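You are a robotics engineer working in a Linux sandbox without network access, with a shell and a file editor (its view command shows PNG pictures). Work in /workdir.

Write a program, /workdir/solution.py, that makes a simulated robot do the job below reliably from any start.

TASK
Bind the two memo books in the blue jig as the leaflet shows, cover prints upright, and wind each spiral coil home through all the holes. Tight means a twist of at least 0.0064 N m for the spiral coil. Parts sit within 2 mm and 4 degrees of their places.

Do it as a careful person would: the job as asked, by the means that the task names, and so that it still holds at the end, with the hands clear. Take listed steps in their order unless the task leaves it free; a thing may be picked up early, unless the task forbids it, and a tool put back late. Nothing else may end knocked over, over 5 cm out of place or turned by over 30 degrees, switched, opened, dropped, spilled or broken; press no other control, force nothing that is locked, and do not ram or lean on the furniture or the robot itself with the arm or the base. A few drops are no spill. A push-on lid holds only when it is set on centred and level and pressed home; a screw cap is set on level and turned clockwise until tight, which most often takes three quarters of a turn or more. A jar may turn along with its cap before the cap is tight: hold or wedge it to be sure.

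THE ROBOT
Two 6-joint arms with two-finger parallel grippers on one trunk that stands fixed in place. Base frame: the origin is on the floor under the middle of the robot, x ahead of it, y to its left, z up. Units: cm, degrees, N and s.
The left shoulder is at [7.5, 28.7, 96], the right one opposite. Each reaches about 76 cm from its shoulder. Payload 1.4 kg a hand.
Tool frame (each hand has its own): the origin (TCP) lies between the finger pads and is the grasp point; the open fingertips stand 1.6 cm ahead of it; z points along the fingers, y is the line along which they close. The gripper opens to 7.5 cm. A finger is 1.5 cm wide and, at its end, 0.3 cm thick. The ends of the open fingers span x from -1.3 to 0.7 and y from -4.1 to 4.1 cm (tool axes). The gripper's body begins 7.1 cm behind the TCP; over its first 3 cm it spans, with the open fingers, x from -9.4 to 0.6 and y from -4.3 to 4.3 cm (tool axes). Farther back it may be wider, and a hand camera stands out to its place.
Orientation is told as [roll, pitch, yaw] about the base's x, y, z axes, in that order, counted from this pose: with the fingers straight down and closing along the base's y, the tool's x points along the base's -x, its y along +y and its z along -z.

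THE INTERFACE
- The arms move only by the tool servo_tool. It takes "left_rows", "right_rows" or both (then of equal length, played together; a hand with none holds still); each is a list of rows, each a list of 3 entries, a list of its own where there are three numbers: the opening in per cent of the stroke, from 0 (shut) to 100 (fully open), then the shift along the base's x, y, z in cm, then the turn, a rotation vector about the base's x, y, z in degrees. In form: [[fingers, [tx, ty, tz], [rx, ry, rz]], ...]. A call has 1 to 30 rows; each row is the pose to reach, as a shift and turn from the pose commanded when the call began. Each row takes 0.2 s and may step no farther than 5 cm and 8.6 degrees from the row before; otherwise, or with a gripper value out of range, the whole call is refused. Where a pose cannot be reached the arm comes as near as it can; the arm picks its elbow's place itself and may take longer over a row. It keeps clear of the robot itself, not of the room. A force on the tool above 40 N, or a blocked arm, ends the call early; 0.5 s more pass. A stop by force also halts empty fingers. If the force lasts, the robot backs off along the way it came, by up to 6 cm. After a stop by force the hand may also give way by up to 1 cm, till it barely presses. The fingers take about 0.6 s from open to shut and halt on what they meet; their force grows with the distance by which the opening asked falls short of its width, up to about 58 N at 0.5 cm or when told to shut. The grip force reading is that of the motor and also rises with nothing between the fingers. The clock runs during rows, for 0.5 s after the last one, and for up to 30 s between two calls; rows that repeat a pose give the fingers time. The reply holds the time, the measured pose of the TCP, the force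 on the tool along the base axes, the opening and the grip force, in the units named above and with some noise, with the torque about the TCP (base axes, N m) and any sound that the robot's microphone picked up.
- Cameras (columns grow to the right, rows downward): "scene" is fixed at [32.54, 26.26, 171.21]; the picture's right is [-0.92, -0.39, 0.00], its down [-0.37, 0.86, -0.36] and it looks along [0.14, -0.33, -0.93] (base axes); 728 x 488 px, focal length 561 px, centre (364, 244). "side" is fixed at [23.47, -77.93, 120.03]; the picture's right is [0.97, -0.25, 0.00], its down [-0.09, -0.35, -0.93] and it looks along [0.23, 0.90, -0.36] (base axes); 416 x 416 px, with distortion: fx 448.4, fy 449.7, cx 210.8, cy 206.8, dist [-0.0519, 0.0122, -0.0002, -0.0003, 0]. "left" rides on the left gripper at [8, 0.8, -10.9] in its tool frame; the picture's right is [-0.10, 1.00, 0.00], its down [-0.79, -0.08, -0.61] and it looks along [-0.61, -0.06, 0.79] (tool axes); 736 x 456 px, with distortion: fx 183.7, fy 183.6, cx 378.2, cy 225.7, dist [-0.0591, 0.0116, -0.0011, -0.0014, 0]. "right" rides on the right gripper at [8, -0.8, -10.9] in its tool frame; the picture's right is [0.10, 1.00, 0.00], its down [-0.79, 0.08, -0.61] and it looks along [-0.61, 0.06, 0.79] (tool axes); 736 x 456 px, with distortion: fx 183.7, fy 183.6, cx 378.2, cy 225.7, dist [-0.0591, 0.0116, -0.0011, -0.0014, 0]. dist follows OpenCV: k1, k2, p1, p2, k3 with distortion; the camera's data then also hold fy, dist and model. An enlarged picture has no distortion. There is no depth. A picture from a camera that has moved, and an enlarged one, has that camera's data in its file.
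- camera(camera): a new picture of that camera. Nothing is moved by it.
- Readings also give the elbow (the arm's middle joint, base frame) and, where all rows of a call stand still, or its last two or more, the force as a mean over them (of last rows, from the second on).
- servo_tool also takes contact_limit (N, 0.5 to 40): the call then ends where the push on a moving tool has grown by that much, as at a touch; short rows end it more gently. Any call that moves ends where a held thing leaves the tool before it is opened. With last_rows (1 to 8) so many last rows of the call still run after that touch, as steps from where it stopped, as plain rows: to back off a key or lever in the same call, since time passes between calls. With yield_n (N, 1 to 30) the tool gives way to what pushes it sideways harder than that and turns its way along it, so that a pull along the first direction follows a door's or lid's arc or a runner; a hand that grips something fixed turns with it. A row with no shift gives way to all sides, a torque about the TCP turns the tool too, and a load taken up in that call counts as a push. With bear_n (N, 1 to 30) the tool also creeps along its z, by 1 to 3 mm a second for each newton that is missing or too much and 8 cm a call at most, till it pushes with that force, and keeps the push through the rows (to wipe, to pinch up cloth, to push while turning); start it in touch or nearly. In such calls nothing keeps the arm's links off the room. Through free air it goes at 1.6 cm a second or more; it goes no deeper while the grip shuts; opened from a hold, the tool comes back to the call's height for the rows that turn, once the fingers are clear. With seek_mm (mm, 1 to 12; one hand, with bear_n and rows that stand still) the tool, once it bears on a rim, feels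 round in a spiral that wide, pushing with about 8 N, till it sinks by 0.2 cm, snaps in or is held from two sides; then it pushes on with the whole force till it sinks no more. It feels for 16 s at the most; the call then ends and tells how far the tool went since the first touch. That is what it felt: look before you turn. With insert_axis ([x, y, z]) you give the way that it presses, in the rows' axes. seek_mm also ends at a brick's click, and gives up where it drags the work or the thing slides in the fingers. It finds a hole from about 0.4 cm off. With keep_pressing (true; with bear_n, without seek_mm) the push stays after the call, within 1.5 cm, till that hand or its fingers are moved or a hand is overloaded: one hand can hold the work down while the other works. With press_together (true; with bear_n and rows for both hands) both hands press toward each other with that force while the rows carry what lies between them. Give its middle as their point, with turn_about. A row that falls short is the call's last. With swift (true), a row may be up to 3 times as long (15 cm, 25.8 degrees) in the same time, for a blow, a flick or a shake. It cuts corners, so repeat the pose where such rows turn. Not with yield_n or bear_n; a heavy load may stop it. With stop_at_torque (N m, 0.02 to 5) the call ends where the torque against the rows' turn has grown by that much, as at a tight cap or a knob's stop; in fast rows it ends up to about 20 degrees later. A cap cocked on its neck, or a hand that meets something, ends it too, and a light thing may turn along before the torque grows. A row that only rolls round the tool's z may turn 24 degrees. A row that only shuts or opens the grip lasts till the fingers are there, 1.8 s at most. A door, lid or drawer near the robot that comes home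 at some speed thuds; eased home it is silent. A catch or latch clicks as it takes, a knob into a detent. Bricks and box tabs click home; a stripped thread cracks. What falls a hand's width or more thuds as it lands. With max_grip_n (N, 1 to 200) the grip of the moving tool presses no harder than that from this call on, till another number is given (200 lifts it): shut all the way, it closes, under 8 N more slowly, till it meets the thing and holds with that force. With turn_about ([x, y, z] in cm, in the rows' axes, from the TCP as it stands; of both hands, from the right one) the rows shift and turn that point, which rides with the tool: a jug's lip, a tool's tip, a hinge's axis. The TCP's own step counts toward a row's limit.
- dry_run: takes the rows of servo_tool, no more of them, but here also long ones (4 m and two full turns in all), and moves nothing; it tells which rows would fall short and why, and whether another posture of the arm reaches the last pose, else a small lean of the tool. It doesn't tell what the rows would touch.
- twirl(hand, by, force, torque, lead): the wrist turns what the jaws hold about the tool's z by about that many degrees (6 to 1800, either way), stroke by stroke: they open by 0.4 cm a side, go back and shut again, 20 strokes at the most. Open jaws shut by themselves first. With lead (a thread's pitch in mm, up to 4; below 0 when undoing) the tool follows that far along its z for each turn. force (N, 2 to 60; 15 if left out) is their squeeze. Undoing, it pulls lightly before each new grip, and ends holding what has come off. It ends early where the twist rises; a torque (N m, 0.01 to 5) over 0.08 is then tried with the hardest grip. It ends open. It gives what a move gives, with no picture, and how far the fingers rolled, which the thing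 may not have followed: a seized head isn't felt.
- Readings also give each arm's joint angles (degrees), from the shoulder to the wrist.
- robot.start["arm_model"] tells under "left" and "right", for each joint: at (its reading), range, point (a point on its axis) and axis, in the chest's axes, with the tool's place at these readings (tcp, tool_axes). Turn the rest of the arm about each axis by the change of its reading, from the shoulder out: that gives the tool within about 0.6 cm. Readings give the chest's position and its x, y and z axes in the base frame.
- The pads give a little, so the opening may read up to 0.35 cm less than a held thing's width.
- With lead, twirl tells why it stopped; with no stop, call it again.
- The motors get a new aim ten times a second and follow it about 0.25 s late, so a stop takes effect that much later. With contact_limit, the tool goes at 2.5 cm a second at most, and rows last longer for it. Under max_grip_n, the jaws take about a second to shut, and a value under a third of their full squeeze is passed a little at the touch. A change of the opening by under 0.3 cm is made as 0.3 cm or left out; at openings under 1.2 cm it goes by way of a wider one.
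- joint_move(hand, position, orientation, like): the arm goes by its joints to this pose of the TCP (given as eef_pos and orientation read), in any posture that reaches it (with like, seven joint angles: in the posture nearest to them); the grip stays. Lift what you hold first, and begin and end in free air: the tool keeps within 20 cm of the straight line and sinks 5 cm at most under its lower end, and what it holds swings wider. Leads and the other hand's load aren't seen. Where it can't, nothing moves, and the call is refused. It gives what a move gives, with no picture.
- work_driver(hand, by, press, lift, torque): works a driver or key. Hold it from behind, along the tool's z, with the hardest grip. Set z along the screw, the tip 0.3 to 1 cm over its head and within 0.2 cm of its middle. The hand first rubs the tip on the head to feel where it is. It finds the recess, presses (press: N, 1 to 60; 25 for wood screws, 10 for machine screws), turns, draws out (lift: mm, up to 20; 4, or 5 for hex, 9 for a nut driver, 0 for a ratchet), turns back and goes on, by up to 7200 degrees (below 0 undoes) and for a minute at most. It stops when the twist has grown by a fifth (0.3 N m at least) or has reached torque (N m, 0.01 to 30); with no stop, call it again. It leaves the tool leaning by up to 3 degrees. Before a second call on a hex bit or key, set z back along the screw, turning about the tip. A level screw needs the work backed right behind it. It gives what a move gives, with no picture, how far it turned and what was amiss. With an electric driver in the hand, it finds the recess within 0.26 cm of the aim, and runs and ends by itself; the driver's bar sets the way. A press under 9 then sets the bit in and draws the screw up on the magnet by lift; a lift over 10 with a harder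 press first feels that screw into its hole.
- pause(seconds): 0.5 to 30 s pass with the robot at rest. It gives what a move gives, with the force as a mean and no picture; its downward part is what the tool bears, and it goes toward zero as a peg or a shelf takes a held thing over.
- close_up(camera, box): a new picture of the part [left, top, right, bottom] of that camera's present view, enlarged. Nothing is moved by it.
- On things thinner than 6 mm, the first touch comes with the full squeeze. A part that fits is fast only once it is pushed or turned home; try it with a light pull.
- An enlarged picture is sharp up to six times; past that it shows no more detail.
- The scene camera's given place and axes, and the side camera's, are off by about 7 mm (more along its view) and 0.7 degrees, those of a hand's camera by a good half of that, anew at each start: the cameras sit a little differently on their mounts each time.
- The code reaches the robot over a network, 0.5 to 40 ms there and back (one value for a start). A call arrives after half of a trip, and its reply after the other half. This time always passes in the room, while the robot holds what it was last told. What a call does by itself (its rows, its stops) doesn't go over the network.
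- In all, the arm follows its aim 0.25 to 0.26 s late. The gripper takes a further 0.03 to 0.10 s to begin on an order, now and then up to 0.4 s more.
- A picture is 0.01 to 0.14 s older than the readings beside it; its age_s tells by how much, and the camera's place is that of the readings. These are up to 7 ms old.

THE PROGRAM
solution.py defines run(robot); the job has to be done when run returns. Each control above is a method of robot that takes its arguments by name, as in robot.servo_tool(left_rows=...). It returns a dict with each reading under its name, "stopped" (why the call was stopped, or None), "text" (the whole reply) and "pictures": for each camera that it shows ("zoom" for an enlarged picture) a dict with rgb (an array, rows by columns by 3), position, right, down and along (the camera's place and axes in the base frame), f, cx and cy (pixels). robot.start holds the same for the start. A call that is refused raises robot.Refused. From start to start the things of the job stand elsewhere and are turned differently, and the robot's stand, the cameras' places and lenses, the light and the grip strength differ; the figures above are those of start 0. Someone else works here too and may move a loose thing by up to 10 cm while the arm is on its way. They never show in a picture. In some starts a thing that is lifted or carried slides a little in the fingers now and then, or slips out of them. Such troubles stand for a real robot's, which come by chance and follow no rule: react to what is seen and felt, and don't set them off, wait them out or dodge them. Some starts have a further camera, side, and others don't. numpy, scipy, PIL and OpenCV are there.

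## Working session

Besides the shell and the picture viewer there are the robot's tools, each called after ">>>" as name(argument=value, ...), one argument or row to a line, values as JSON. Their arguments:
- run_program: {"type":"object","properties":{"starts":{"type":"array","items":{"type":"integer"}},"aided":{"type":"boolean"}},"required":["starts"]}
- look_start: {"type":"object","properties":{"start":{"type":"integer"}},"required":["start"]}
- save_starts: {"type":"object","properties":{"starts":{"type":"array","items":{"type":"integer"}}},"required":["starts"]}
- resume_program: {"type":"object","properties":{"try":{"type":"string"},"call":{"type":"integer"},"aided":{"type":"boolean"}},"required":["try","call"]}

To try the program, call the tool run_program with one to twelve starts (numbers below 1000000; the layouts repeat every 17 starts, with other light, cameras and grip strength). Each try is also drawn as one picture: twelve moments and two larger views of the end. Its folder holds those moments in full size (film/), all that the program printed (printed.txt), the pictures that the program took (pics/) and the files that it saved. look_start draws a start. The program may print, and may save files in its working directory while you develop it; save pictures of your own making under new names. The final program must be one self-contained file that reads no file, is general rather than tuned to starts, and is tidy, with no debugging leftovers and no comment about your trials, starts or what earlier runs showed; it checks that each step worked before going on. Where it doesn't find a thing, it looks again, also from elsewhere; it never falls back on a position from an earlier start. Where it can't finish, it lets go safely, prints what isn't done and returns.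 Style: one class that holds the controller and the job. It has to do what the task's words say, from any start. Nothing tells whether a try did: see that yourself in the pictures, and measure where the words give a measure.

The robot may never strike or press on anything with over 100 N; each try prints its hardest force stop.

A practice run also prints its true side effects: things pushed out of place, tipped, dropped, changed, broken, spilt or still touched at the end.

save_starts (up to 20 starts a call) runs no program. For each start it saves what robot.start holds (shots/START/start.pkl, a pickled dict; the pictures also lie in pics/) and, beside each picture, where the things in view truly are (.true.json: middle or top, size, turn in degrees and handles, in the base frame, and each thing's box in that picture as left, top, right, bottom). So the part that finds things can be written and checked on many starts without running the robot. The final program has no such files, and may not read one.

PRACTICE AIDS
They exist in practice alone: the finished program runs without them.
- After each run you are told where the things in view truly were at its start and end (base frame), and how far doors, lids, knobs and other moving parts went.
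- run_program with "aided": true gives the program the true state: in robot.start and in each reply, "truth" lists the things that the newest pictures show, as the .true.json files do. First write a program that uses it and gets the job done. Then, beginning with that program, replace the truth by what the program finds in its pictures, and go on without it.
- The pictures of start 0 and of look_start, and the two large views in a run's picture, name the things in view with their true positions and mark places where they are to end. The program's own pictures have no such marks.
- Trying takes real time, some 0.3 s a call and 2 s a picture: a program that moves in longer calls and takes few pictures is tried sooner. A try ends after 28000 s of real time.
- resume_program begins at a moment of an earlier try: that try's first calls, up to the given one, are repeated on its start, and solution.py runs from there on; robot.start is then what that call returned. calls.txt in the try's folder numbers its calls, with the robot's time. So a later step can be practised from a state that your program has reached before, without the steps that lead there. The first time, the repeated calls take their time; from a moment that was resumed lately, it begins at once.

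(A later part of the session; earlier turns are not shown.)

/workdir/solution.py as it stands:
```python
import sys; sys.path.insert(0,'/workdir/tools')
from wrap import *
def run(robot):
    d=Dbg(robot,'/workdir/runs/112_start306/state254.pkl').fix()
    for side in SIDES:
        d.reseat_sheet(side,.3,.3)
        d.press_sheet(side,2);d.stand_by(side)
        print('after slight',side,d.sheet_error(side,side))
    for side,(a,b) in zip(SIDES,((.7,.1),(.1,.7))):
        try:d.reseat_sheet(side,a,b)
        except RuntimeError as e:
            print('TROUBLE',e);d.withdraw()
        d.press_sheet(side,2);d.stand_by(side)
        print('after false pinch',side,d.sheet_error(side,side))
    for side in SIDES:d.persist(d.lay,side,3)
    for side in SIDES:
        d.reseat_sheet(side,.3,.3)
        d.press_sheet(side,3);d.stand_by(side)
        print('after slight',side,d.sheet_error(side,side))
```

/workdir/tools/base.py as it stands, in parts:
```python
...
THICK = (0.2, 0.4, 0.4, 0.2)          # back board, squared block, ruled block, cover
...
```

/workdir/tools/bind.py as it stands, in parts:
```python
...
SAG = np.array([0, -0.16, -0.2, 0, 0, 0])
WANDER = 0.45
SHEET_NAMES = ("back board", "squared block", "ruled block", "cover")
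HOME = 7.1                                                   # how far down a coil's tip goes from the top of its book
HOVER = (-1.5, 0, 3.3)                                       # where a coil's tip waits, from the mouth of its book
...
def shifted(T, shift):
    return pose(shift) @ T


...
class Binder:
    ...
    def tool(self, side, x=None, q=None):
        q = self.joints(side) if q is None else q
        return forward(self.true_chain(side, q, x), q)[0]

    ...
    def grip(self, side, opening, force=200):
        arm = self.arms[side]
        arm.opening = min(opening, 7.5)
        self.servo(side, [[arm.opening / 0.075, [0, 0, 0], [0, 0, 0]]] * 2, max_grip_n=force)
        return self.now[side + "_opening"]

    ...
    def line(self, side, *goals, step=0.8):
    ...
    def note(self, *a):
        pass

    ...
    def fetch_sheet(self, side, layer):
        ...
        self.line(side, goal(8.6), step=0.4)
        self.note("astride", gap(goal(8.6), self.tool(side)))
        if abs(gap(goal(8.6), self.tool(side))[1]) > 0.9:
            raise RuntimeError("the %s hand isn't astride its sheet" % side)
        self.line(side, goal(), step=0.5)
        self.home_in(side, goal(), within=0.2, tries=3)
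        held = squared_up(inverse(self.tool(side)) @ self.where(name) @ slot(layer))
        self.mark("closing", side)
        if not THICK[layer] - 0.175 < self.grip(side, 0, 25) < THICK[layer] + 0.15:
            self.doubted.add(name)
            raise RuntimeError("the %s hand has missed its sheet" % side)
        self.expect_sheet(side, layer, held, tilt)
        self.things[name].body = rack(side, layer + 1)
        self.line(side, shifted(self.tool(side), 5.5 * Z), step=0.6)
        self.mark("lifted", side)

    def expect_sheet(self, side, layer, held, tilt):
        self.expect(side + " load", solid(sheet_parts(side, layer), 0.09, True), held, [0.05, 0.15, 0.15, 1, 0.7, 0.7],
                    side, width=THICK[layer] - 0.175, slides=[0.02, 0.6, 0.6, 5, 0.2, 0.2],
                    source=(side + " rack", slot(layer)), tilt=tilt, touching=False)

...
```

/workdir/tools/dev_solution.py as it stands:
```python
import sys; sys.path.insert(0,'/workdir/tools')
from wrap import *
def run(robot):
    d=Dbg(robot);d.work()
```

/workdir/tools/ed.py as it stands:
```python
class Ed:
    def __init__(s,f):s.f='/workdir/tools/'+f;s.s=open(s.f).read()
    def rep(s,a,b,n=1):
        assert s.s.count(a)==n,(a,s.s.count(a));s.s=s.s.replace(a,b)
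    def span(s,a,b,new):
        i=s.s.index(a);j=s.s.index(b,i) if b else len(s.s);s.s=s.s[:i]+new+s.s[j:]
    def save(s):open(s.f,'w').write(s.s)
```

```bash
cd /workdir/tools; python3 - <<'E'
from ed import Ed
e=Ed('bind.py')
e.rep('''        self.grip(side, 0, 25)
        self.note("pinch", self.now[side + "_opening"])
        self.line(side, shifted(self.tool(side), upward), step=0.25)
        self.note("pinch", self.now[side + "_opening"])
        if not THICK[layer] - 0.175 < self.now[side + "_opening"] < THICK[layer] + 0.15:
''','''        self.grip(side, 0, 25)
        self.note("pinch", self.now[side + "_opening"])
        if self.pinches(side, layer):
            self.line(side, shifted(self.tool(side), upward), step=0.25)
        self.note("pinch", self.now[side + "_opening"])
        if not self.pinches(side, layer):
''')
e.rep('''        if not THICK[layer] - 0.175 < self.grip(side, 0, 25) < THICK[layer] + 0.15:
''','''        self.grip(side, 0, 25)
        if not self.pinches(side, layer):
''')
e.rep('''    def expect_sheet(self''','''    def pinches(self, side, layer):
        """Whether the shut fingers hold one such sheet and nothing more."""
        return -PAD_GIVE < self.now[side + "_opening"] - THICK[layer] < 0.15

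    def expect_sheet(self''')
e.rep("width=THICK[layer] - 0.175","width=THICK[layer] - PAD_GIVE")
e.rep('''WANDER = 0.45
''','''WANDER = 0.45
PAD_GIVE = 0.185                                             # by how much less than its thickness a held sheet may read
''')
e.save()
E
python3 build.py /tmp/s.py; awk 'length>120{print FILENAME": "FNR": "length}' /tmp/s.py; python3 -m pyflakes /tmp/s.py 2>&1 | head; grep -n "note\|mark\|probe" /tmp/s.py; cp dev_solution.py ../solution.py
```

```text
1557 lines
python3.13: No module named pyflakes
414:    probes = random.uniform(low - [1.5, 1.5, 0], high + [1.5, 1.5, 0], (260, 3))
422:            tint = first_hit(body, (camera[:3, 3] - spots.mean(0)) @ R, probes)[1].clip(TABLE)
424:            pixels = project(view, carry(C, spots)[:, None] + probes @ R.T @ C[:3, :3].T).astype(np.float32)
559:    def expect(self, name, body, place, spread, holder=None, **notes):
560:        self.things[name] = Record(body=body, place=place, holder=holder, **notes)
```

>>> run_program(
  starts=[400,401,402,403,404,405,406,407,408,409],
)

```text
start 400: the program ran to its end; ended at 1057 s after 539 calls; force stops 0; side effects: none; picture: runs/124_start400/film.png
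truly, at the start (base frame, cm): back board middle [43.6, 29.9, 78.4], turned -88.0 degrees; squared block middle [40.0, 29.8, 78.4], turned -88.0 degrees; ruled block middle [36.4, 29.6, 78.4], turned -88.0 degrees; front cover middle [32.8, 29.5, 78.4], turned -88.0 degrees; back board middle [43.9, -19.1, 78.4], turned -86.0 degrees; squared block middle [40.3, -19.3, 78.4], turned -86.0 degrees; ruled block middle [36.8, -19.5, 78.4], turned -86.0 degrees; front cover middle [33.2, -19.8, 78.4], turned -86.0 degrees; spiral coil middle [41.0, 17.4, 80.1], turned -81.0 degrees; spiral coil middle [42.2, 9.5, 80.1], turned -81.0 degrees; sheet rack middle [38.6, -19.4, 75.3], turned -86.0 degrees; sheet rack middle [38.2, 29.7, 75.3], turned -88.0 degrees; peg board middle [41.6, 13.4, 76.1], turned -81.0 degrees; parts bin middle [17.0, 59.0, 109.3], turned 0.0 degrees
truly, at the end (base frame, cm): back board middle [57.4, 12.1, 79.3], turned -90.0 degrees; squared block middle [57.1, 12.0, 79.4], turned -90.0 degrees; ruled block middle [56.7, 12.0, 79.5], turned -90.0 degrees; front cover middle [56.4, 12.0, 79.6], turned -90.0 degrees; back board middle [57.4, -3.3, 79.3], turned -90.0 degrees; squared block middle [57.1, -3.4, 79.4], turned -90.0 degrees; ruled block middle [56.7, -3.4, 79.5], turned -90.0 degrees; front cover middle [56.4, -3.4, 79.6], turned -90.0 degrees; spiral coil middle [57.3, 18.3, 81.0], turned -77.0 degrees; spiral coil middle [57.3, 3.0, 81.0], turned -93.0 degrees; sheet rack middle [38.0, -19.5, 75.3], turned -88.0 degrees; sheet rack middle [38.0, 29.6, 75.3], turned -88.0 degrees; peg board middle [41.8, 13.3, 76.1], turned -81.0 degrees; parts bin middle [17.0, 59.0, 109.3], turned 0.0 degrees
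Both books are bound.

start 401: the program ran to its end; ended at 1025 s after 530 calls; force stops 0; side effects: none; picture: runs/124_start401/film.png
truly, at the start (base frame, cm): back board middle [42.5, 27.4, 78.4], turned -106.0 degrees; squared block middle [39.1, 28.4, 78.4], turned -106.0 degrees; ruled block middle [35.6, 29.4, 78.4], turned -106.0 degrees; front cover middle [32.1, 30.3, 78.4], turned -106.0 degrees; back board middle [43.2, -5.5, 78.4], turned -87.0 degrees; squared block middle [39.6, -5.6, 78.4], turned -87.0 degrees; ruled block middle [36.0, -5.8, 78.4], turned -87.0 degrees; front cover middle [32.4, -6.0, 78.4], turned -87.0 degrees; spiral coil middle [37.7, 15.0, 80.1], turned -62.0 degrees; spiral coil middle [41.5, 8.0, 80.1], turned -62.0 degrees; sheet rack middle [37.3, 28.9, 75.3], turned -106.0 degrees; peg board middle [39.6, 11.5, 76.1], turned -62.0 degrees; type galley middle [41.5, -65.5, 74.4], turned -90.0 degrees; sheet rack middle [37.8, -5.7, 75.3], turned -87.0 degrees; leaflet middle [70.1, 8.8, 87.3], turned -90.0 degrees
truly, at the end (base frame, cm): back board middle [52.4, 17.1, 79.3], turned -90.0 degrees; squared block middle [52.1, 17.0, 79.4], turned -90.0 degrees; ruled block middle [51.7, 17.0, 79.5], turned -90.0 degrees; front cover middle [51.4, 17.0, 79.6], turned -90.0 degrees; back board middle [52.4, 1.7, 79.3], turned -90.0 degrees; squared block middle [52.1, 1.6, 79.4], turned -90.0 degrees; ruled block middle [51.7, 1.6, 79.5], turned -90.0 degrees; front cover middle [51.4, 1.6, 79.6], turned -90.0 degrees; spiral coil middle [52.3, 23.3, 81.0], turned -61.0 degrees; spiral coil middle [52.3, 8.0, 81.0], turned -61.0 degrees; sheet rack middle [37.3, 28.9, 75.3], turned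 -105.0 degrees; sheet rack middle [37.6, -5.8, 75.3], turned -87.0 degrees; peg board middle [39.6, 11.5, 76.1], turned -62.0 degrees; parts bin middle [12.0, 64.0, 109.3], turned 0.0 degrees
Both books are bound.

start 402: the program ran to its end; ended at 801 s after 451 calls; force stops 0; side effects: none; picture: runs/124_start402/film.png
truly, at the start (base frame, cm): back board middle [46.8, 29.7, 78.4], turned -74.0 degrees; squared block middle [43.4, 28.7, 78.4], turned -74.0 degrees; ruled block middle [39.9, 27.7, 78.4], turned -74.0 degrees; front cover middle [36.5, 26.7, 78.4], turned -74.0 degrees; back board middle [44.5, -18.5, 78.4], turned -99.0 degrees; squared block middle [41.0, -18.0, 78.4], turned -99.0 degrees; ruled block middle [37.4, -17.4, 78.4], turned -99.0 degrees; front cover middle [33.8, -16.9, 78.4], turned -99.0 degrees; spiral coil middle [38.1, 1.9, 80.1], turned -127.0 degrees; spiral coil middle [33.3, -4.5, 80.1], turned -127.0 degrees; peg board middle [35.7, -1.3, 76.1], turned -127.0 degrees; sheet rack middle [39.2, -17.7, 75.3], turned -99.0 degrees; sheet rack middle [41.6, 28.1, 75.3], turned -74.0 degrees; leaflet middle [71.5, -5.3, 87.3], turned -87.0 degrees
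truly, at the end (base frame, cm): back board middle [52.4, 12.1, 79.3], turned -90.0 degrees; squared block middle [52.1, 12.0, 79.4], turned -90.0 degrees; ruled block middle [51.7, 12.0, 79.5], turned -90.0 degrees; front cover middle [51.4, 12.0, 79.6], turned -90.0 degrees; back board middle [52.4, -3.4, 79.3], turned -90.0 degrees; squared block middle [52.1, -3.4, 79.4], turned -90.0 degrees; ruled block middle [51.7, -3.4, 79.5], turned -90.0 degrees; front cover middle [51.4, -3.4, 79.6], turned -90.0 degrees; spiral coil middle [52.3, 18.3, 81.0], turned -108.0 degrees; spiral coil middle [33.4, -4.4, 80.1], turned -124.0 degrees; sheet rack middle [39.0, -17.7, 75.3], turned -99.0 degrees; sheet rack middle [41.8, 28.2, 75.3], turned -74.0 degrees; peg board middle [35.8, -1.2, 76.1], turned -127.0 degrees; leaflet middle [71.5, -5.3, 87.3], turned -87.0 degrees; parts bin middle [12.0, 59.0, 109.3], turned 0.0 degrees
call 434 TROUBLE a move of the left arm was cut short (out of reach)
Setback: a move of the left arm was cut short (out of reach).
Stopped: a move of the left arm was cut short (out of reach). Not done: binding the right book.
Clearing the hands was cut short: a move of the left arm was cut short (out of reach).

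start 403: the program ran to its end; ended at 1015 s after 517 calls; force stops 0; side effects: none; picture: runs/124_start403/film.png
truly, at the start (base frame, cm): back board middle [39.5, 26.6, 78.4], turned -96.0 degrees; squared block middle [35.9, 27.0, 78.4], turned -96.0 degrees; ruled block middle [32.3, 27.4, 78.4], turned -96.0 degrees; front cover middle [28.7, 27.7, 78.4], turned -96.0 degrees; back board middle [39.7, -26.0, 78.4], turned -100.0 degrees; squared block middle [36.2, -25.4, 78.4], turned -100.0 degrees; ruled block middle [32.6, -24.8, 78.4], turned -100.0 degrees; front cover middle [29.1, -24.2, 78.4], turned -100.0 degrees; spiral coil middle [36.0, -4.1, 80.1], turned -67.0 degrees; spiral coil middle [39.2, -11.4, 80.1], turned -67.0 degrees; sheet rack middle [34.4, -25.1, 75.3], turned -100.0 degrees; peg board middle [37.6, -7.7, 76.1], turned -67.0 degrees; sheet rack middle [34.1, 27.2, 75.3], turned -96.0 degrees; leaflet middle [64.6, 7.6, 87.3], turned -97.0 degrees
truly, at the end (base frame, cm): back board middle [47.3, 7.1, 79.3], turned -90.0 degrees; squared block middle [47.1, 7.0, 79.4], turned -90.0 degrees; ruled block middle [46.7, 7.0, 79.5], turned -90.0 degrees; front cover middle [46.4, 7.0, 79.6], turned -90.0 degrees; back board middle [47.4, -8.3, 79.3], turned -90.0 degrees; squared block middle [47.1, -8.4, 79.4], turned -90.0 degrees; ruled block middle [46.7, -8.4, 79.5], turned -90.0 degrees; front cover middle [46.4, -8.4, 79.6], turned -90.0 degrees; spiral coil middle [47.3, 13.3, 81.0], turned -49.0 degrees; spiral coil middle [47.3, -2.0, 81.0], turned -68.0 degrees; sheet rack middle [34.5, -25.1, 75.3], turned -101.0 degrees; sheet rack middle [34.0, 27.2, 75.3], turned -95.0 degrees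; peg board middle [37.7, -7.8, 76.1], turned -67.0 degrees; leaflet middle [64.6, 7.6, 87.3], turned -97.0 degrees
Both books are bound.

start 404: the program ran to its end; ended at 1043 s after 537 calls; force stops 0; side effects: none; picture: runs/124_start404/film.png
truly, at the start (base frame, cm): back board middle [48.3, 37.4, 78.4], turned -104.0 degrees; squared block middle [44.8, 38.3, 78.4], turned -104.0 degrees; ruled block middle [41.3, 39.2, 78.4], turned -104.0 degrees; front cover middle [37.8, 40.1, 78.4], turned -104.0 degrees; back board middle [44.2, -0.1, 78.4], turned -88.0 degrees; squared block middle [40.6, -0.3, 78.4], turned -88.0 degrees; ruled block middle [37.0, -0.4, 78.4], turned -88.0 degrees; front cover middle [33.4, -0.5, 78.4], turned -88.0 degrees; spiral coil middle [39.4, 21.9, 80.1], turned -105.0 degrees; spiral coil middle [37.4, 14.2, 80.1], turned -105.0 degrees; sheet rack middle [43.1, 38.7, 75.3], turned -104.0 degrees; peg board middle [38.4, 18.1, 76.1], turned -105.0 degrees; type galley middle [41.5, -60.5, 74.4], turned -90.0 degrees; sheet rack middle [38.8, -0.4, 75.3], turned -88.0 degrees
truly, at the end (base frame, cm): back board middle [52.3, 22.1, 79.3], turned -90.0 degrees; squared block middle [52.1, 22.0, 79.4], turned -90.0 degrees; ruled block middle [51.7, 22.0, 79.5], turned -90.0 degrees; front cover middle [51.4, 22.0, 79.6], turned -90.0 degrees; back board middle [52.4, 6.6, 79.3], turned -90.0 degrees; squared block middle [52.1, 6.6, 79.4], turned -90.0 degrees; ruled block middle [51.7, 6.6, 79.5], turned -90.0 degrees; front cover middle [51.4, 6.6, 79.6], turned -90.0 degrees; spiral coil middle [52.3, 28.3, 81.0], turned -107.0 degrees; spiral coil middle [52.3, 13.0, 81.0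], turned -105.0 degrees; sheet rack middle [38.6, -0.3, 75.3], turned -88.0 degrees; sheet rack middle [43.0, 38.8, 75.3], turned -104.0 degrees; peg board middle [38.5, 18.0, 76.1], turned -106.0 degrees; parts bin middle [12.0, 69.0, 109.3], turned 0.0 degrees
Both books are bound.

start 405: the program ran to its end; ended at 1059 s after 534 calls; force stops 0; side effects: none; picture: runs/124_start405/film.png
truly, at the start (base frame, cm): back board middle [45.4, 23.3, 78.4], turned -101.0 degrees; squared block middle [41.9, 23.9, 78.4], turned -101.0 degrees; ruled block middle [38.3, 24.6, 78.4], turned -101.0 degrees; front cover middle [34.8, 25.3, 78.4], turned -101.0 degrees; back board middle [45.1, -12.4, 78.4], turned -93.0 degrees; squared block middle [41.5, -12.2, 78.4], turned -93.0 degrees; ruled block middle [37.9, -12.0, 78.4], turned -93.0 degrees; front cover middle [34.3, -11.8, 78.4], turned -93.0 degrees; spiral coil middle [44.0, 7.1, 80.1], turned -99.0 degrees; spiral coil middle [42.7, -0.8, 80.1], turned -99.0 degrees; sheet rack middle [40.1, 24.3, 75.3], turned -101.0 degrees; peg board middle [43.4, 3.1, 76.1], turned -99.0 degrees; type galley middle [41.5, -70.5, 74.4], turned -90.0 degrees; sheet rack middle [39.7, -12.2, 75.3], turned -93.0 degrees; leaflet middle [68.9, 13.0, 87.3], turned -99.0 degrees; parts bin middle [12.0, 59.0, 109.3], turned 0.0 degrees
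truly, at the end (base frame, cm): back board middle [52.3, 12.1, 79.3], turned -90.0 degrees; squared block middle [52.1, 12.0, 79.4], turned -90.0 degrees; ruled block middle [51.7, 12.0, 79.5], turned -90.0 degrees; front cover middle [51.4, 12.0, 79.6], turned -90.0 degrees; back board middle [52.4, -3.4, 79.3], turned -90.0 degrees; squared block middle [52.1, -3.4, 79.4], turned -90.0 degrees; ruled block middle [51.7, -3.4, 79.5], turned -90.0 degrees; front cover middle [51.4, -3.4, 79.6], turned -90.0 degrees; spiral coil middle [52.3, 18.4, 81.0], turned -102.0 degrees; spiral coil middle [52.3, 3.0, 81.0], turned -100.0 degrees; sheet rack middle [39.5, -12.1, 75.3], turned -93.0 degrees; sheet rack middle [39.9, 24.3, 75.3], turned -100.0 degrees; peg board middle [43.3, 3.1, 76.1], turned -99.0 degrees; leaflet middle [68.9, 13.0, 87.3], turned -99.0 degrees; parts bin middle [12.0, 59.0, 109.3], turned 0.0 degrees
Both books are bound.

start 406: the program ran to its end; ended at 1070 s after 545 calls; force stops 0; side effects: none; picture: runs/124_start406/film.png
truly, at the start (base frame, cm): back board middle [55.3, 24.1, 78.4], turned -65.0 degrees; squared block middle [52.0, 22.6, 78.4], turned -65.0 degrees; ruled block middle [48.8, 21.1, 78.4], turned -65.0 degrees; front cover middle [45.5, 19.6, 78.4], turned -65.0 degrees; back board middle [49.8, -17.4, 78.4], turned -81.0 degrees; squared block middle [46.2, -18.0, 78.4], turned -81.0 degrees; ruled block middle [42.7, -18.6, 78.4], turned -81.0 degrees; front cover middle [39.1, -19.1, 78.4], turned -81.0 degrees; spiral coil middle [41.6, 9.0, 80.1], turned -96.0 degrees; spiral coil middle [40.7, 1.1, 80.1], turned -96.0 degrees; sheet rack middle [44.4, -18.3, 75.3], turned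 -81.0 degrees; peg board middle [41.2, 5.0, 76.1], turned -96.0 degrees; sheet rack middle [50.4, 21.9, 75.3], turned -65.0 degrees; parts bin middle [22.0, 54.0, 109.3], turned 0.0 degrees
truly, at the end (base frame, cm): back board middle [62.4, 7.1, 79.3], turned -90.0 degrees; squared block middle [62.1, 7.0, 79.4], turned -90.0 degrees; ruled block middle [61.7, 7.0, 79.5], turned -90.0 degrees; front cover middle [61.4, 7.0, 79.6], turned -90.0 degrees; back board middle [62.3, -8.3, 79.3], turned -90.0 degrees; squared block middle [62.1, -8.4, 79.4], turned -90.0 degrees; ruled block middle [61.7, -8.4, 79.5], turned -90.0 degrees; front cover middle [61.4, -8.4, 79.6], turned -90.0 degrees; spiral coil middle [62.3, 13.4, 81.0], turned -53.0 degrees; spiral coil middle [62.3, -2.0, 81.0], turned -126.0 degrees; sheet rack middle [44.3, -18.4, 75.3], turned -82.0 degrees; peg board middle [41.3, 5.0, 76.1], turned -96.0 degrees; sheet rack middle [50.3, 21.8, 75.3], turned -64.0 degrees; leaflet middle [77.4, 6.4, 87.3], turned -81.0 degrees; parts bin middle [22.0, 54.0, 109.3], turned 0.0 degrees
Both books are bound.

start 407: the program ran to its end; ended at 1052 s after 546 calls; force stops 0; side effects: none; picture: runs/124_start407/film.png
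truly, at the start (base frame, cm): back board middle [43.5, 35.6, 78.4], turned -60.0 degrees; squared block middle [40.4, 33.8, 78.4], turned -60.0 degrees; ruled block middle [37.3, 32.0, 78.4], turned -60.0 degrees; front cover middle [34.1, 30.2, 78.4], turned -60.0 degrees; back board middle [40.2, -15.4, 78.4], turned -112.0 degrees; squared block middle [36.9, -14.0, 78.4], turned -112.0 degrees; ruled block middle [33.6, -12.7, 78.4], turned -112.0 degrees; front cover middle [30.2, -11.3, 78.4], turned -112.0 degrees; spiral coil middle [30.9, 18.9, 80.1], turned -56.0 degrees; spiral coil middle [35.3, 12.2, 80.1], turned -56.0 degrees; sheet rack middle [38.8, 32.9, 75.3], turned -60.0 degrees; peg board middle [33.1, 15.5, 76.1], turned -56.0 degrees; sheet rack middle [35.2, -13.4, 75.3], turned -112.0 degrees; leaflet middle [70.0, 7.1, 87.3], turned -90.0 degrees
truly, at the end (base frame, cm): back board middle [52.4, 17.1, 79.3], turned -90.0 degrees; squared block middle [52.1, 17.0, 79.4], turned -90.0 degrees; ruled block middle [51.7, 17.0, 79.5], turned -90.0 degrees; front cover middle [51.4, 17.0, 79.6], turned -90.0 degrees; back board middle [52.4, 1.7, 79.4], turned -90.0 degrees; squared block middle [52.1, 1.6, 79.4], turned -90.0 degrees; ruled block middle [51.7, 1.6, 79.5], turned -90.0 degrees; front cover middle [51.4, 1.6, 79.6], turned -90.0 degrees; spiral coil middle [52.3, 23.3, 81.0], turned 5.0 degrees; spiral coil middle [52.3, 8.0, 81.0], turned -86.0 degrees; sheet rack middle [35.3, -13.4, 75.3], turned -112.0 degrees; sheet rack middle [38.9, 32.9, 75.3], turned -59.0 degrees; peg board middle [33.3, 15.5, 76.1], turned -57.0 degrees; leaflet middle [70.0, 7.1, 87.3], turned -90.0 degrees; parts bin middle [12.0, 64.0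, 109.3], turned 0.0 degrees
Both books are bound.

start 408: the program ran to its end; ended at 1026 s after 542 calls; force stops 0; side effects: none; picture: runs/124_start408/film.png
truly, at the start (base frame, cm): back board middle [53.2, 21.4, 78.4], turned -74.0 degrees; squared block middle [49.7, 20.4, 78.4], turned -74.0 degrees; ruled block middle [46.3, 19.4, 78.4], turned -74.0 degrees; front cover middle [42.8, 18.4, 78.4], turned -74.0 degrees; back board middle [50.0, -25.7, 78.4], turned -98.0 degrees; squared block middle [46.4, -25.2, 78.4], turned -98.0 degrees; ruled block middle [42.9, -24.7, 78.4], turned -98.0 degrees; front cover middle [39.3, -24.2, 78.4], turned -98.0 degrees; spiral coil middle [45.9, 0.1, 80.1], turned -77.0 degrees; spiral coil middle [47.7, -7.6, 80.1], turned -77.0 degrees; peg board middle [46.8, -3.8, 76.1], turned -77.0 degrees; sheet rack middle [44.6, -25.0, 75.3], turned -98.0 degrees; sheet rack middle [48.0, 19.9, 75.3], turned -74.0 degrees
truly, at the end (base frame, cm): back board middle [62.4, 7.0, 79.3], turned -90.0 degrees; squared block middle [62.1, 7.0, 79.4], turned -90.0 degrees; ruled block middle [61.7, 7.0, 79.5], turned -90.0 degrees; front cover middle [61.4, 7.0, 79.6], turned -90.0 degrees; back board middle [62.4, -8.3, 79.3], turned -90.0 degrees; squared block middle [62.1, -8.4, 79.4], turned -90.0 degrees; ruled block middle [61.7, -8.4, 79.5], turned -90.0 degrees; front cover middle [61.4, -8.4, 79.6], turned -90.0 degrees; spiral coil middle [62.3, 13.4, 81.0], turned -77.0 degrees; spiral coil middle [62.3, -2.0, 81.0], turned -62.0 degrees; sheet rack middle [47.5, 19.7, 75.3], turned -73.0 degrees; sheet rack middle [44.2, -24.9, 75.3], turned -99.0 degrees; peg board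 middle [46.9, -3.7, 76.1], turned -76.0 degrees; parts bin middle [22.0, 54.0, 109.3], turned 0.0 degrees
Both books are bound.

start 409: the program ran to its end; ended at 1007 s after 523 calls; force stops 0; side effects: none; picture: runs/124_start409/film.png
truly, at the start (base frame, cm): back board middle [42.8, 25.0, 78.4], turned -96.0 degrees; squared block middle [39.3, 25.4, 78.4], turned -96.0 degrees; ruled block middle [35.7, 25.8, 78.4], turned -96.0 degrees; front cover middle [32.1, 26.2, 78.4], turned -96.0 degrees; back board middle [40.2, -16.8, 78.4], turned -93.0 degrees; squared block middle [36.6, -16.7, 78.4], turned -93.0 degrees; ruled block middle [33.0, -16.5, 78.4], turned -93.0 degrees; front cover middle [29.4, -16.3, 78.4], turned -93.0 degrees; spiral coil middle [36.4, 12.4, 80.1], turned -113.0 degrees; spiral coil middle [33.3, 5.0, 80.1], turned -113.0 degrees; sheet rack middle [37.5, 25.6, 75.3], turned -96.0 degrees; sheet rack middle [34.8, -16.6, 75.3], turned -93.0 degrees; peg board middle [34.8, 8.7, 76.1], turned -113.0 degrees; leaflet middle [66.7, -4.8, 87.3], turned -87.0 degrees; parts bin middle [12.0, 59.0, 109.3], turned 0.0 degrees
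truly, at the end (base frame, cm): back board middle [52.3, 12.1, 79.3], turned -90.0 degrees; squared block middle [52.1, 12.0, 79.4], turned -90.0 degrees; ruled block middle [51.7, 12.0, 79.5], turned -90.0 degrees; front cover middle [51.4, 12.0, 79.6], turned -90.0 degrees; back board middle [52.4, -3.3, 79.3], turned -90.0 degrees; squared block middle [52.1, -3.4, 79.4], turned -90.0 degrees; ruled block middle [51.7, -3.4, 79.5], turned -90.0 degrees; front cover middle [51.4, -3.4, 79.6], turned -90.0 degrees; spiral coil middle [52.3, 18.3, 81.0], turned -102.0 degrees; spiral coil middle [52.3, 3.0, 81.0], turned -157.0 degrees; sheet rack middle [34.5, -16.6, 75.3], turned -94.0 degrees; sheet rack middle [37.5, 25.6, 75.3], turned -97.0 degrees; peg board middle [35.0, 8.6, 76.1], turned -113.0 degrees; leaflet middle [66.7, -4.8, 87.3], turned -87.0 degrees; parts bin middle [12.0, 59.0, 109.3], turned 0.0 degrees
Both books are bound.
```

```bash
cd /workdir; python3 tools/summ.py 124 | cut -c1-260; tail -42 runs/124_start402/log.txt | cut -c1-330
```

```text
124_start400 downs 8 errors 8 second 0 rakes [[9], [15]] edges [[0.26, 0.26, 1.14], [0.04, 0.16, 0.72]] wind [(8, 7.13), (7, 7.11)] 
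    bad fit216:left | surprise fit1:24 fit121:24 | slid ['0.1', '0.14']
124_start401 downs 8 errors 8 second 1 rakes [[7], [7]] edges [[0.08, 0.12, 1.08], [0.1, 0.14, 1.12]] wind [(8, 7.11), (8, 7.11)] 
    bad | surprise fit173:23 | slid ['0.0', '0.12']
124_start402 downs 8 errors 8 second 0 rakes [[7], []] edges [[0.14, 0.0, 0.94], []] wind [(8, 7.11)] 
    bad | surprise | slid ['0.14', '0.1']
        call 433 servo_tool SHORT left hand out of reach, approached as far as the arm can: row 1 (row 1: the arm would meet the other arm; short by 2.4 cm
        TROUBLE a move of the left arm was cut short (out of reach)
        call 436 servo_tool SHORT left hand out of reach, approached as far as the arm can: row 2 (row 2: the arm would meet the other arm; short by 1.0 cm
        call 439 servo_tool SHORT left hand out of reach, approached as far as the arm can: row 1 (row 1: the arm would meet the other arm; short by 0.9 cm
124_start403 downs 8 errors 8 second 0 rakes [[15], [5]] edges [[0.1, 0.14, 0.98], [0.08, 0.12, 1.06]] wind [(8, 7.11), (7, 7.11)] 
    bad fit128:right fit217:right | surprise | slid ['0.0', '0.16']
124_start404 downs 8 errors 8 second 2 rakes [[9], [5]] edges [[0.14, 0.12, 1.2], [0.06, 0.14, 1.08]] wind [(8, 7.08), (9, 7.08)] 
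    bad fit11:other | surprise fit11:178 fit211:21 | slid ['0.12', '0.1']
124_start405 downs 8 errors 8 second 0 rakes [[7], [15]] edges [[0.22, 0.12, 0.92], [0.1, 0.18, 1.08]] wind [(8, 7.11), (8, 7.11)] 
    bad fit152:left fit217:right | surprise fit10:20 | slid ['0.12', '0.0']
124_start406 downs 8 errors 8 second 0 rakes [[15], [5]] edges [[0.1, -0.08, 1.16], [0.24, 0.16, 1.1]] wind [(8, 7.08), (8, 7.04)] 
    bad fit152:left fit217:right | surprise | slid ['0.08', '0.06']
124_start407 downs 8 errors 8 second 1 rakes [[5], [15]] edges [[0.18, 0.12, 1.06], [0.24, 0.16, 0.84]] wind [(8, 7.06), (8, 7.13)] 
    bad fit152:left | surprise fit83:25 | slid ['0.08', '0.08']
124_start408 downs 8 errors 8 second 0 rakes [[5], [5]] edges [[0.14, 0.12, 0.54], [0.1, 0.06, 1.08]] wind [(8, 7.11), (8, 7.11)] 
    bad fit152:left | surprise fit138:23 | slid ['0.04', '0.16']
        call 67 servo_tool SHORT left hand out of reach, approached as far as the arm can: row 1 (row 1: the arm can't take that pose from this posture; sh
124_start409 downs 8 errors 8 second 1 rakes [[5], [7]] edges [[0.24, 0.22, 1.04], [0.08, 0.18, 1.14]] wind [(8, 7.09), (8, 7.02)] 
    bad fit129:right fit152:left fit217:right | surprise fit129:124 | slid ['0.12', '0.06']
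   ends191 [-7.06 -7.  ] score 194
== wound left call 398 t=704.7
   fit192 l left sheet [-0.    0.13  0.05 -0.   -0.04  0.15] sd [2.83 3.28 0.26 0.41 0.49 4.42] share 0.98 surprise 0 
   fit193 l left coil [-0.04 -0.07  0.01 -0.11  0.2  -0.11] sd [0.02 0.03 0.01 0.47 0.28 4.47] share 0.86 surprise 0 
   wind 402 down 0.00 
   fit194 l left sheet [-0.01  0.02 -0.02  0.04 -0.2   0.03] sd [2.83 3.2  0.3  0.49 0.56 4.41] share 0.96 surprise 1 
   fit195 l left coil [-0.01  0.01  0.   -0.03 -0.09  0.02] sd [0.02 0.03 0.01 0.54 0.34 4.47] share 0.87 surprise 0 
   wind 410 down 0.00 
   fit196 l jig [ 0.13  0.09 -0.   -0.04 -0.11  0.08] sd [0.36 0.19 0.49 0.89 1.6  0.76] share 0.85 surprise 0 
   fit197 l left sheet [-0.07 -0.04  0.03  0.03 -0.29 -0.03] sd [0.07 0.09 0.01 0.22 0.5  1.77] share 0.97 surprise 1 
   fit198 l left coil [ 0.02  0.01  0.01 -0.11 -0.14 -0.07] sd [0.04 0.05 0.02 0.7  0.61 4.47] share 0.71 surprise 1 
   ends199 [-7.08 -7.02] score 186
   wind 413 down 7.11 
== tight left call 414 t=732.9
   travel left room 2.57 need 1.8  q [ 14.56 -21.41 118.23  46.64  75.44 -25.89]
   travel right room 10.22 need 2.0  q [ 34.17 -10.21 111.67  45.03  86.43  -0.99]
== step binding the right book call 416 t=741.6
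   plan coil 1.25 ['left', 40, 3.2] 45 0
   travel right room 10.62 need 2.0  q [ 16.96 -11.21 108.51  60.86  94.    11.94]
   travel left room 0.06 need -0.09  q [ 67.37  54.44  57.61  79.94 130.26 114.09]
   fit200 l peg board [-0.74  0.49  0.63 -0.31 -0.04 -0.01] sd [0.01 0.04 0.03 0.18 0.48 0.11] share 0.92 surprise 7 
   fit201 l peg board [ 0.   -0.02  0.   -0.06  0.1  -0.02] sd [0.01 0.05 0.04 0.2  0.56 0.12] share 0.94 surprise 0 
   fit202 l coil [ 0.   -0.18  0.39 -0.13 -0.03 -0.  ] sd [0.01 0.04 0.02 0.31 0.15 4.46] share 0.87 surprise 4 
   fit203 l peg board [ 0.04  0.04  0.05  0.16 -0.01 -0.13] sd [0.02 0.06 0.03 0.25 0.61 0.15] share 0.93 surprise 1 
   fit204 l coil [-0.03 -0.09  0.04  0.07  0.06 -0.06] sd [0.01 0.03 0.01 0.33 0.18 4.46] share 0.80 surprise 2 
   fit205 l coil [ 0.01 -0.08 -0.    0.09  0.05 -0.09] sd [0.01 0.02 0.01 0.27 0.15 4.45] share 0.84 surprise 1 
   width 1.72 foot -0.17
   fit206 l left load [ 0.03  0.01 -0.21  0.18 -0.17  0.  ] sd [0.03 0.03 0.01 0.4  0.41 4.47] share 0.85 surprise 4 
   ends207 [-0.21 -0.19] score 294
   slid 0.1
== picked left call 431 t=767.9
   travel right room 2.04 need 1.89  q [ 17.01 -11.21 108.5   60.86  94.    11.97]
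   travel left room 1.15 need 1.52 [[3, -10, 8], [3, -10, 8]] q [ 33.69  55.08  41.    59.54 105.75  29.79]
   call 433 servo_tool SHORT left hand out of reach, approached as far as the arm can: row 1 (row 1: the arm would meet the other arm; short by 2.4 cm and 1.0 degrees)
   TROUBLE a move of the left arm was cut short (out of reach)
   call 436 servo_tool SHORT left hand out of reach, approached as far as the arm can: row 2 (row 2: the arm would meet the other arm; short by 1.0 cm and 0.0 degrees)
   call 439 servo_tool SHORT left hand out of reach, approached as far as the arm can: row 1 (row 1: the arm would meet the other arm; short by 0.9 cm and 1.0 degrees)
   travel left room 1.96 need 1.73  q [ 63.78  48.92  69.75  70.27 130.94 109.24]
   fit208 l peg board [ 0.01  0.04 -0.05  0.07  0.07  0.32] sd [0.02 0.07 0.06 0.35 0.89 0.22] share 0.94 surprise 0 
   fit209 l left load [ 0.    0.01 -0.01 -0.12  0.04  0.  ] sd [0.03 0.04 0.01 0.54 0.55 4.47] share 0.76 surprise 0 
   travel left room 1.38 need 1.22  q [ 14.61 -21.54 118.31  46.63  75.47 -25.83]
   travel right room 10.2 need 2.0  q [ 34.16 -10.25 111.71  45.02  86.42  -0.99]
```

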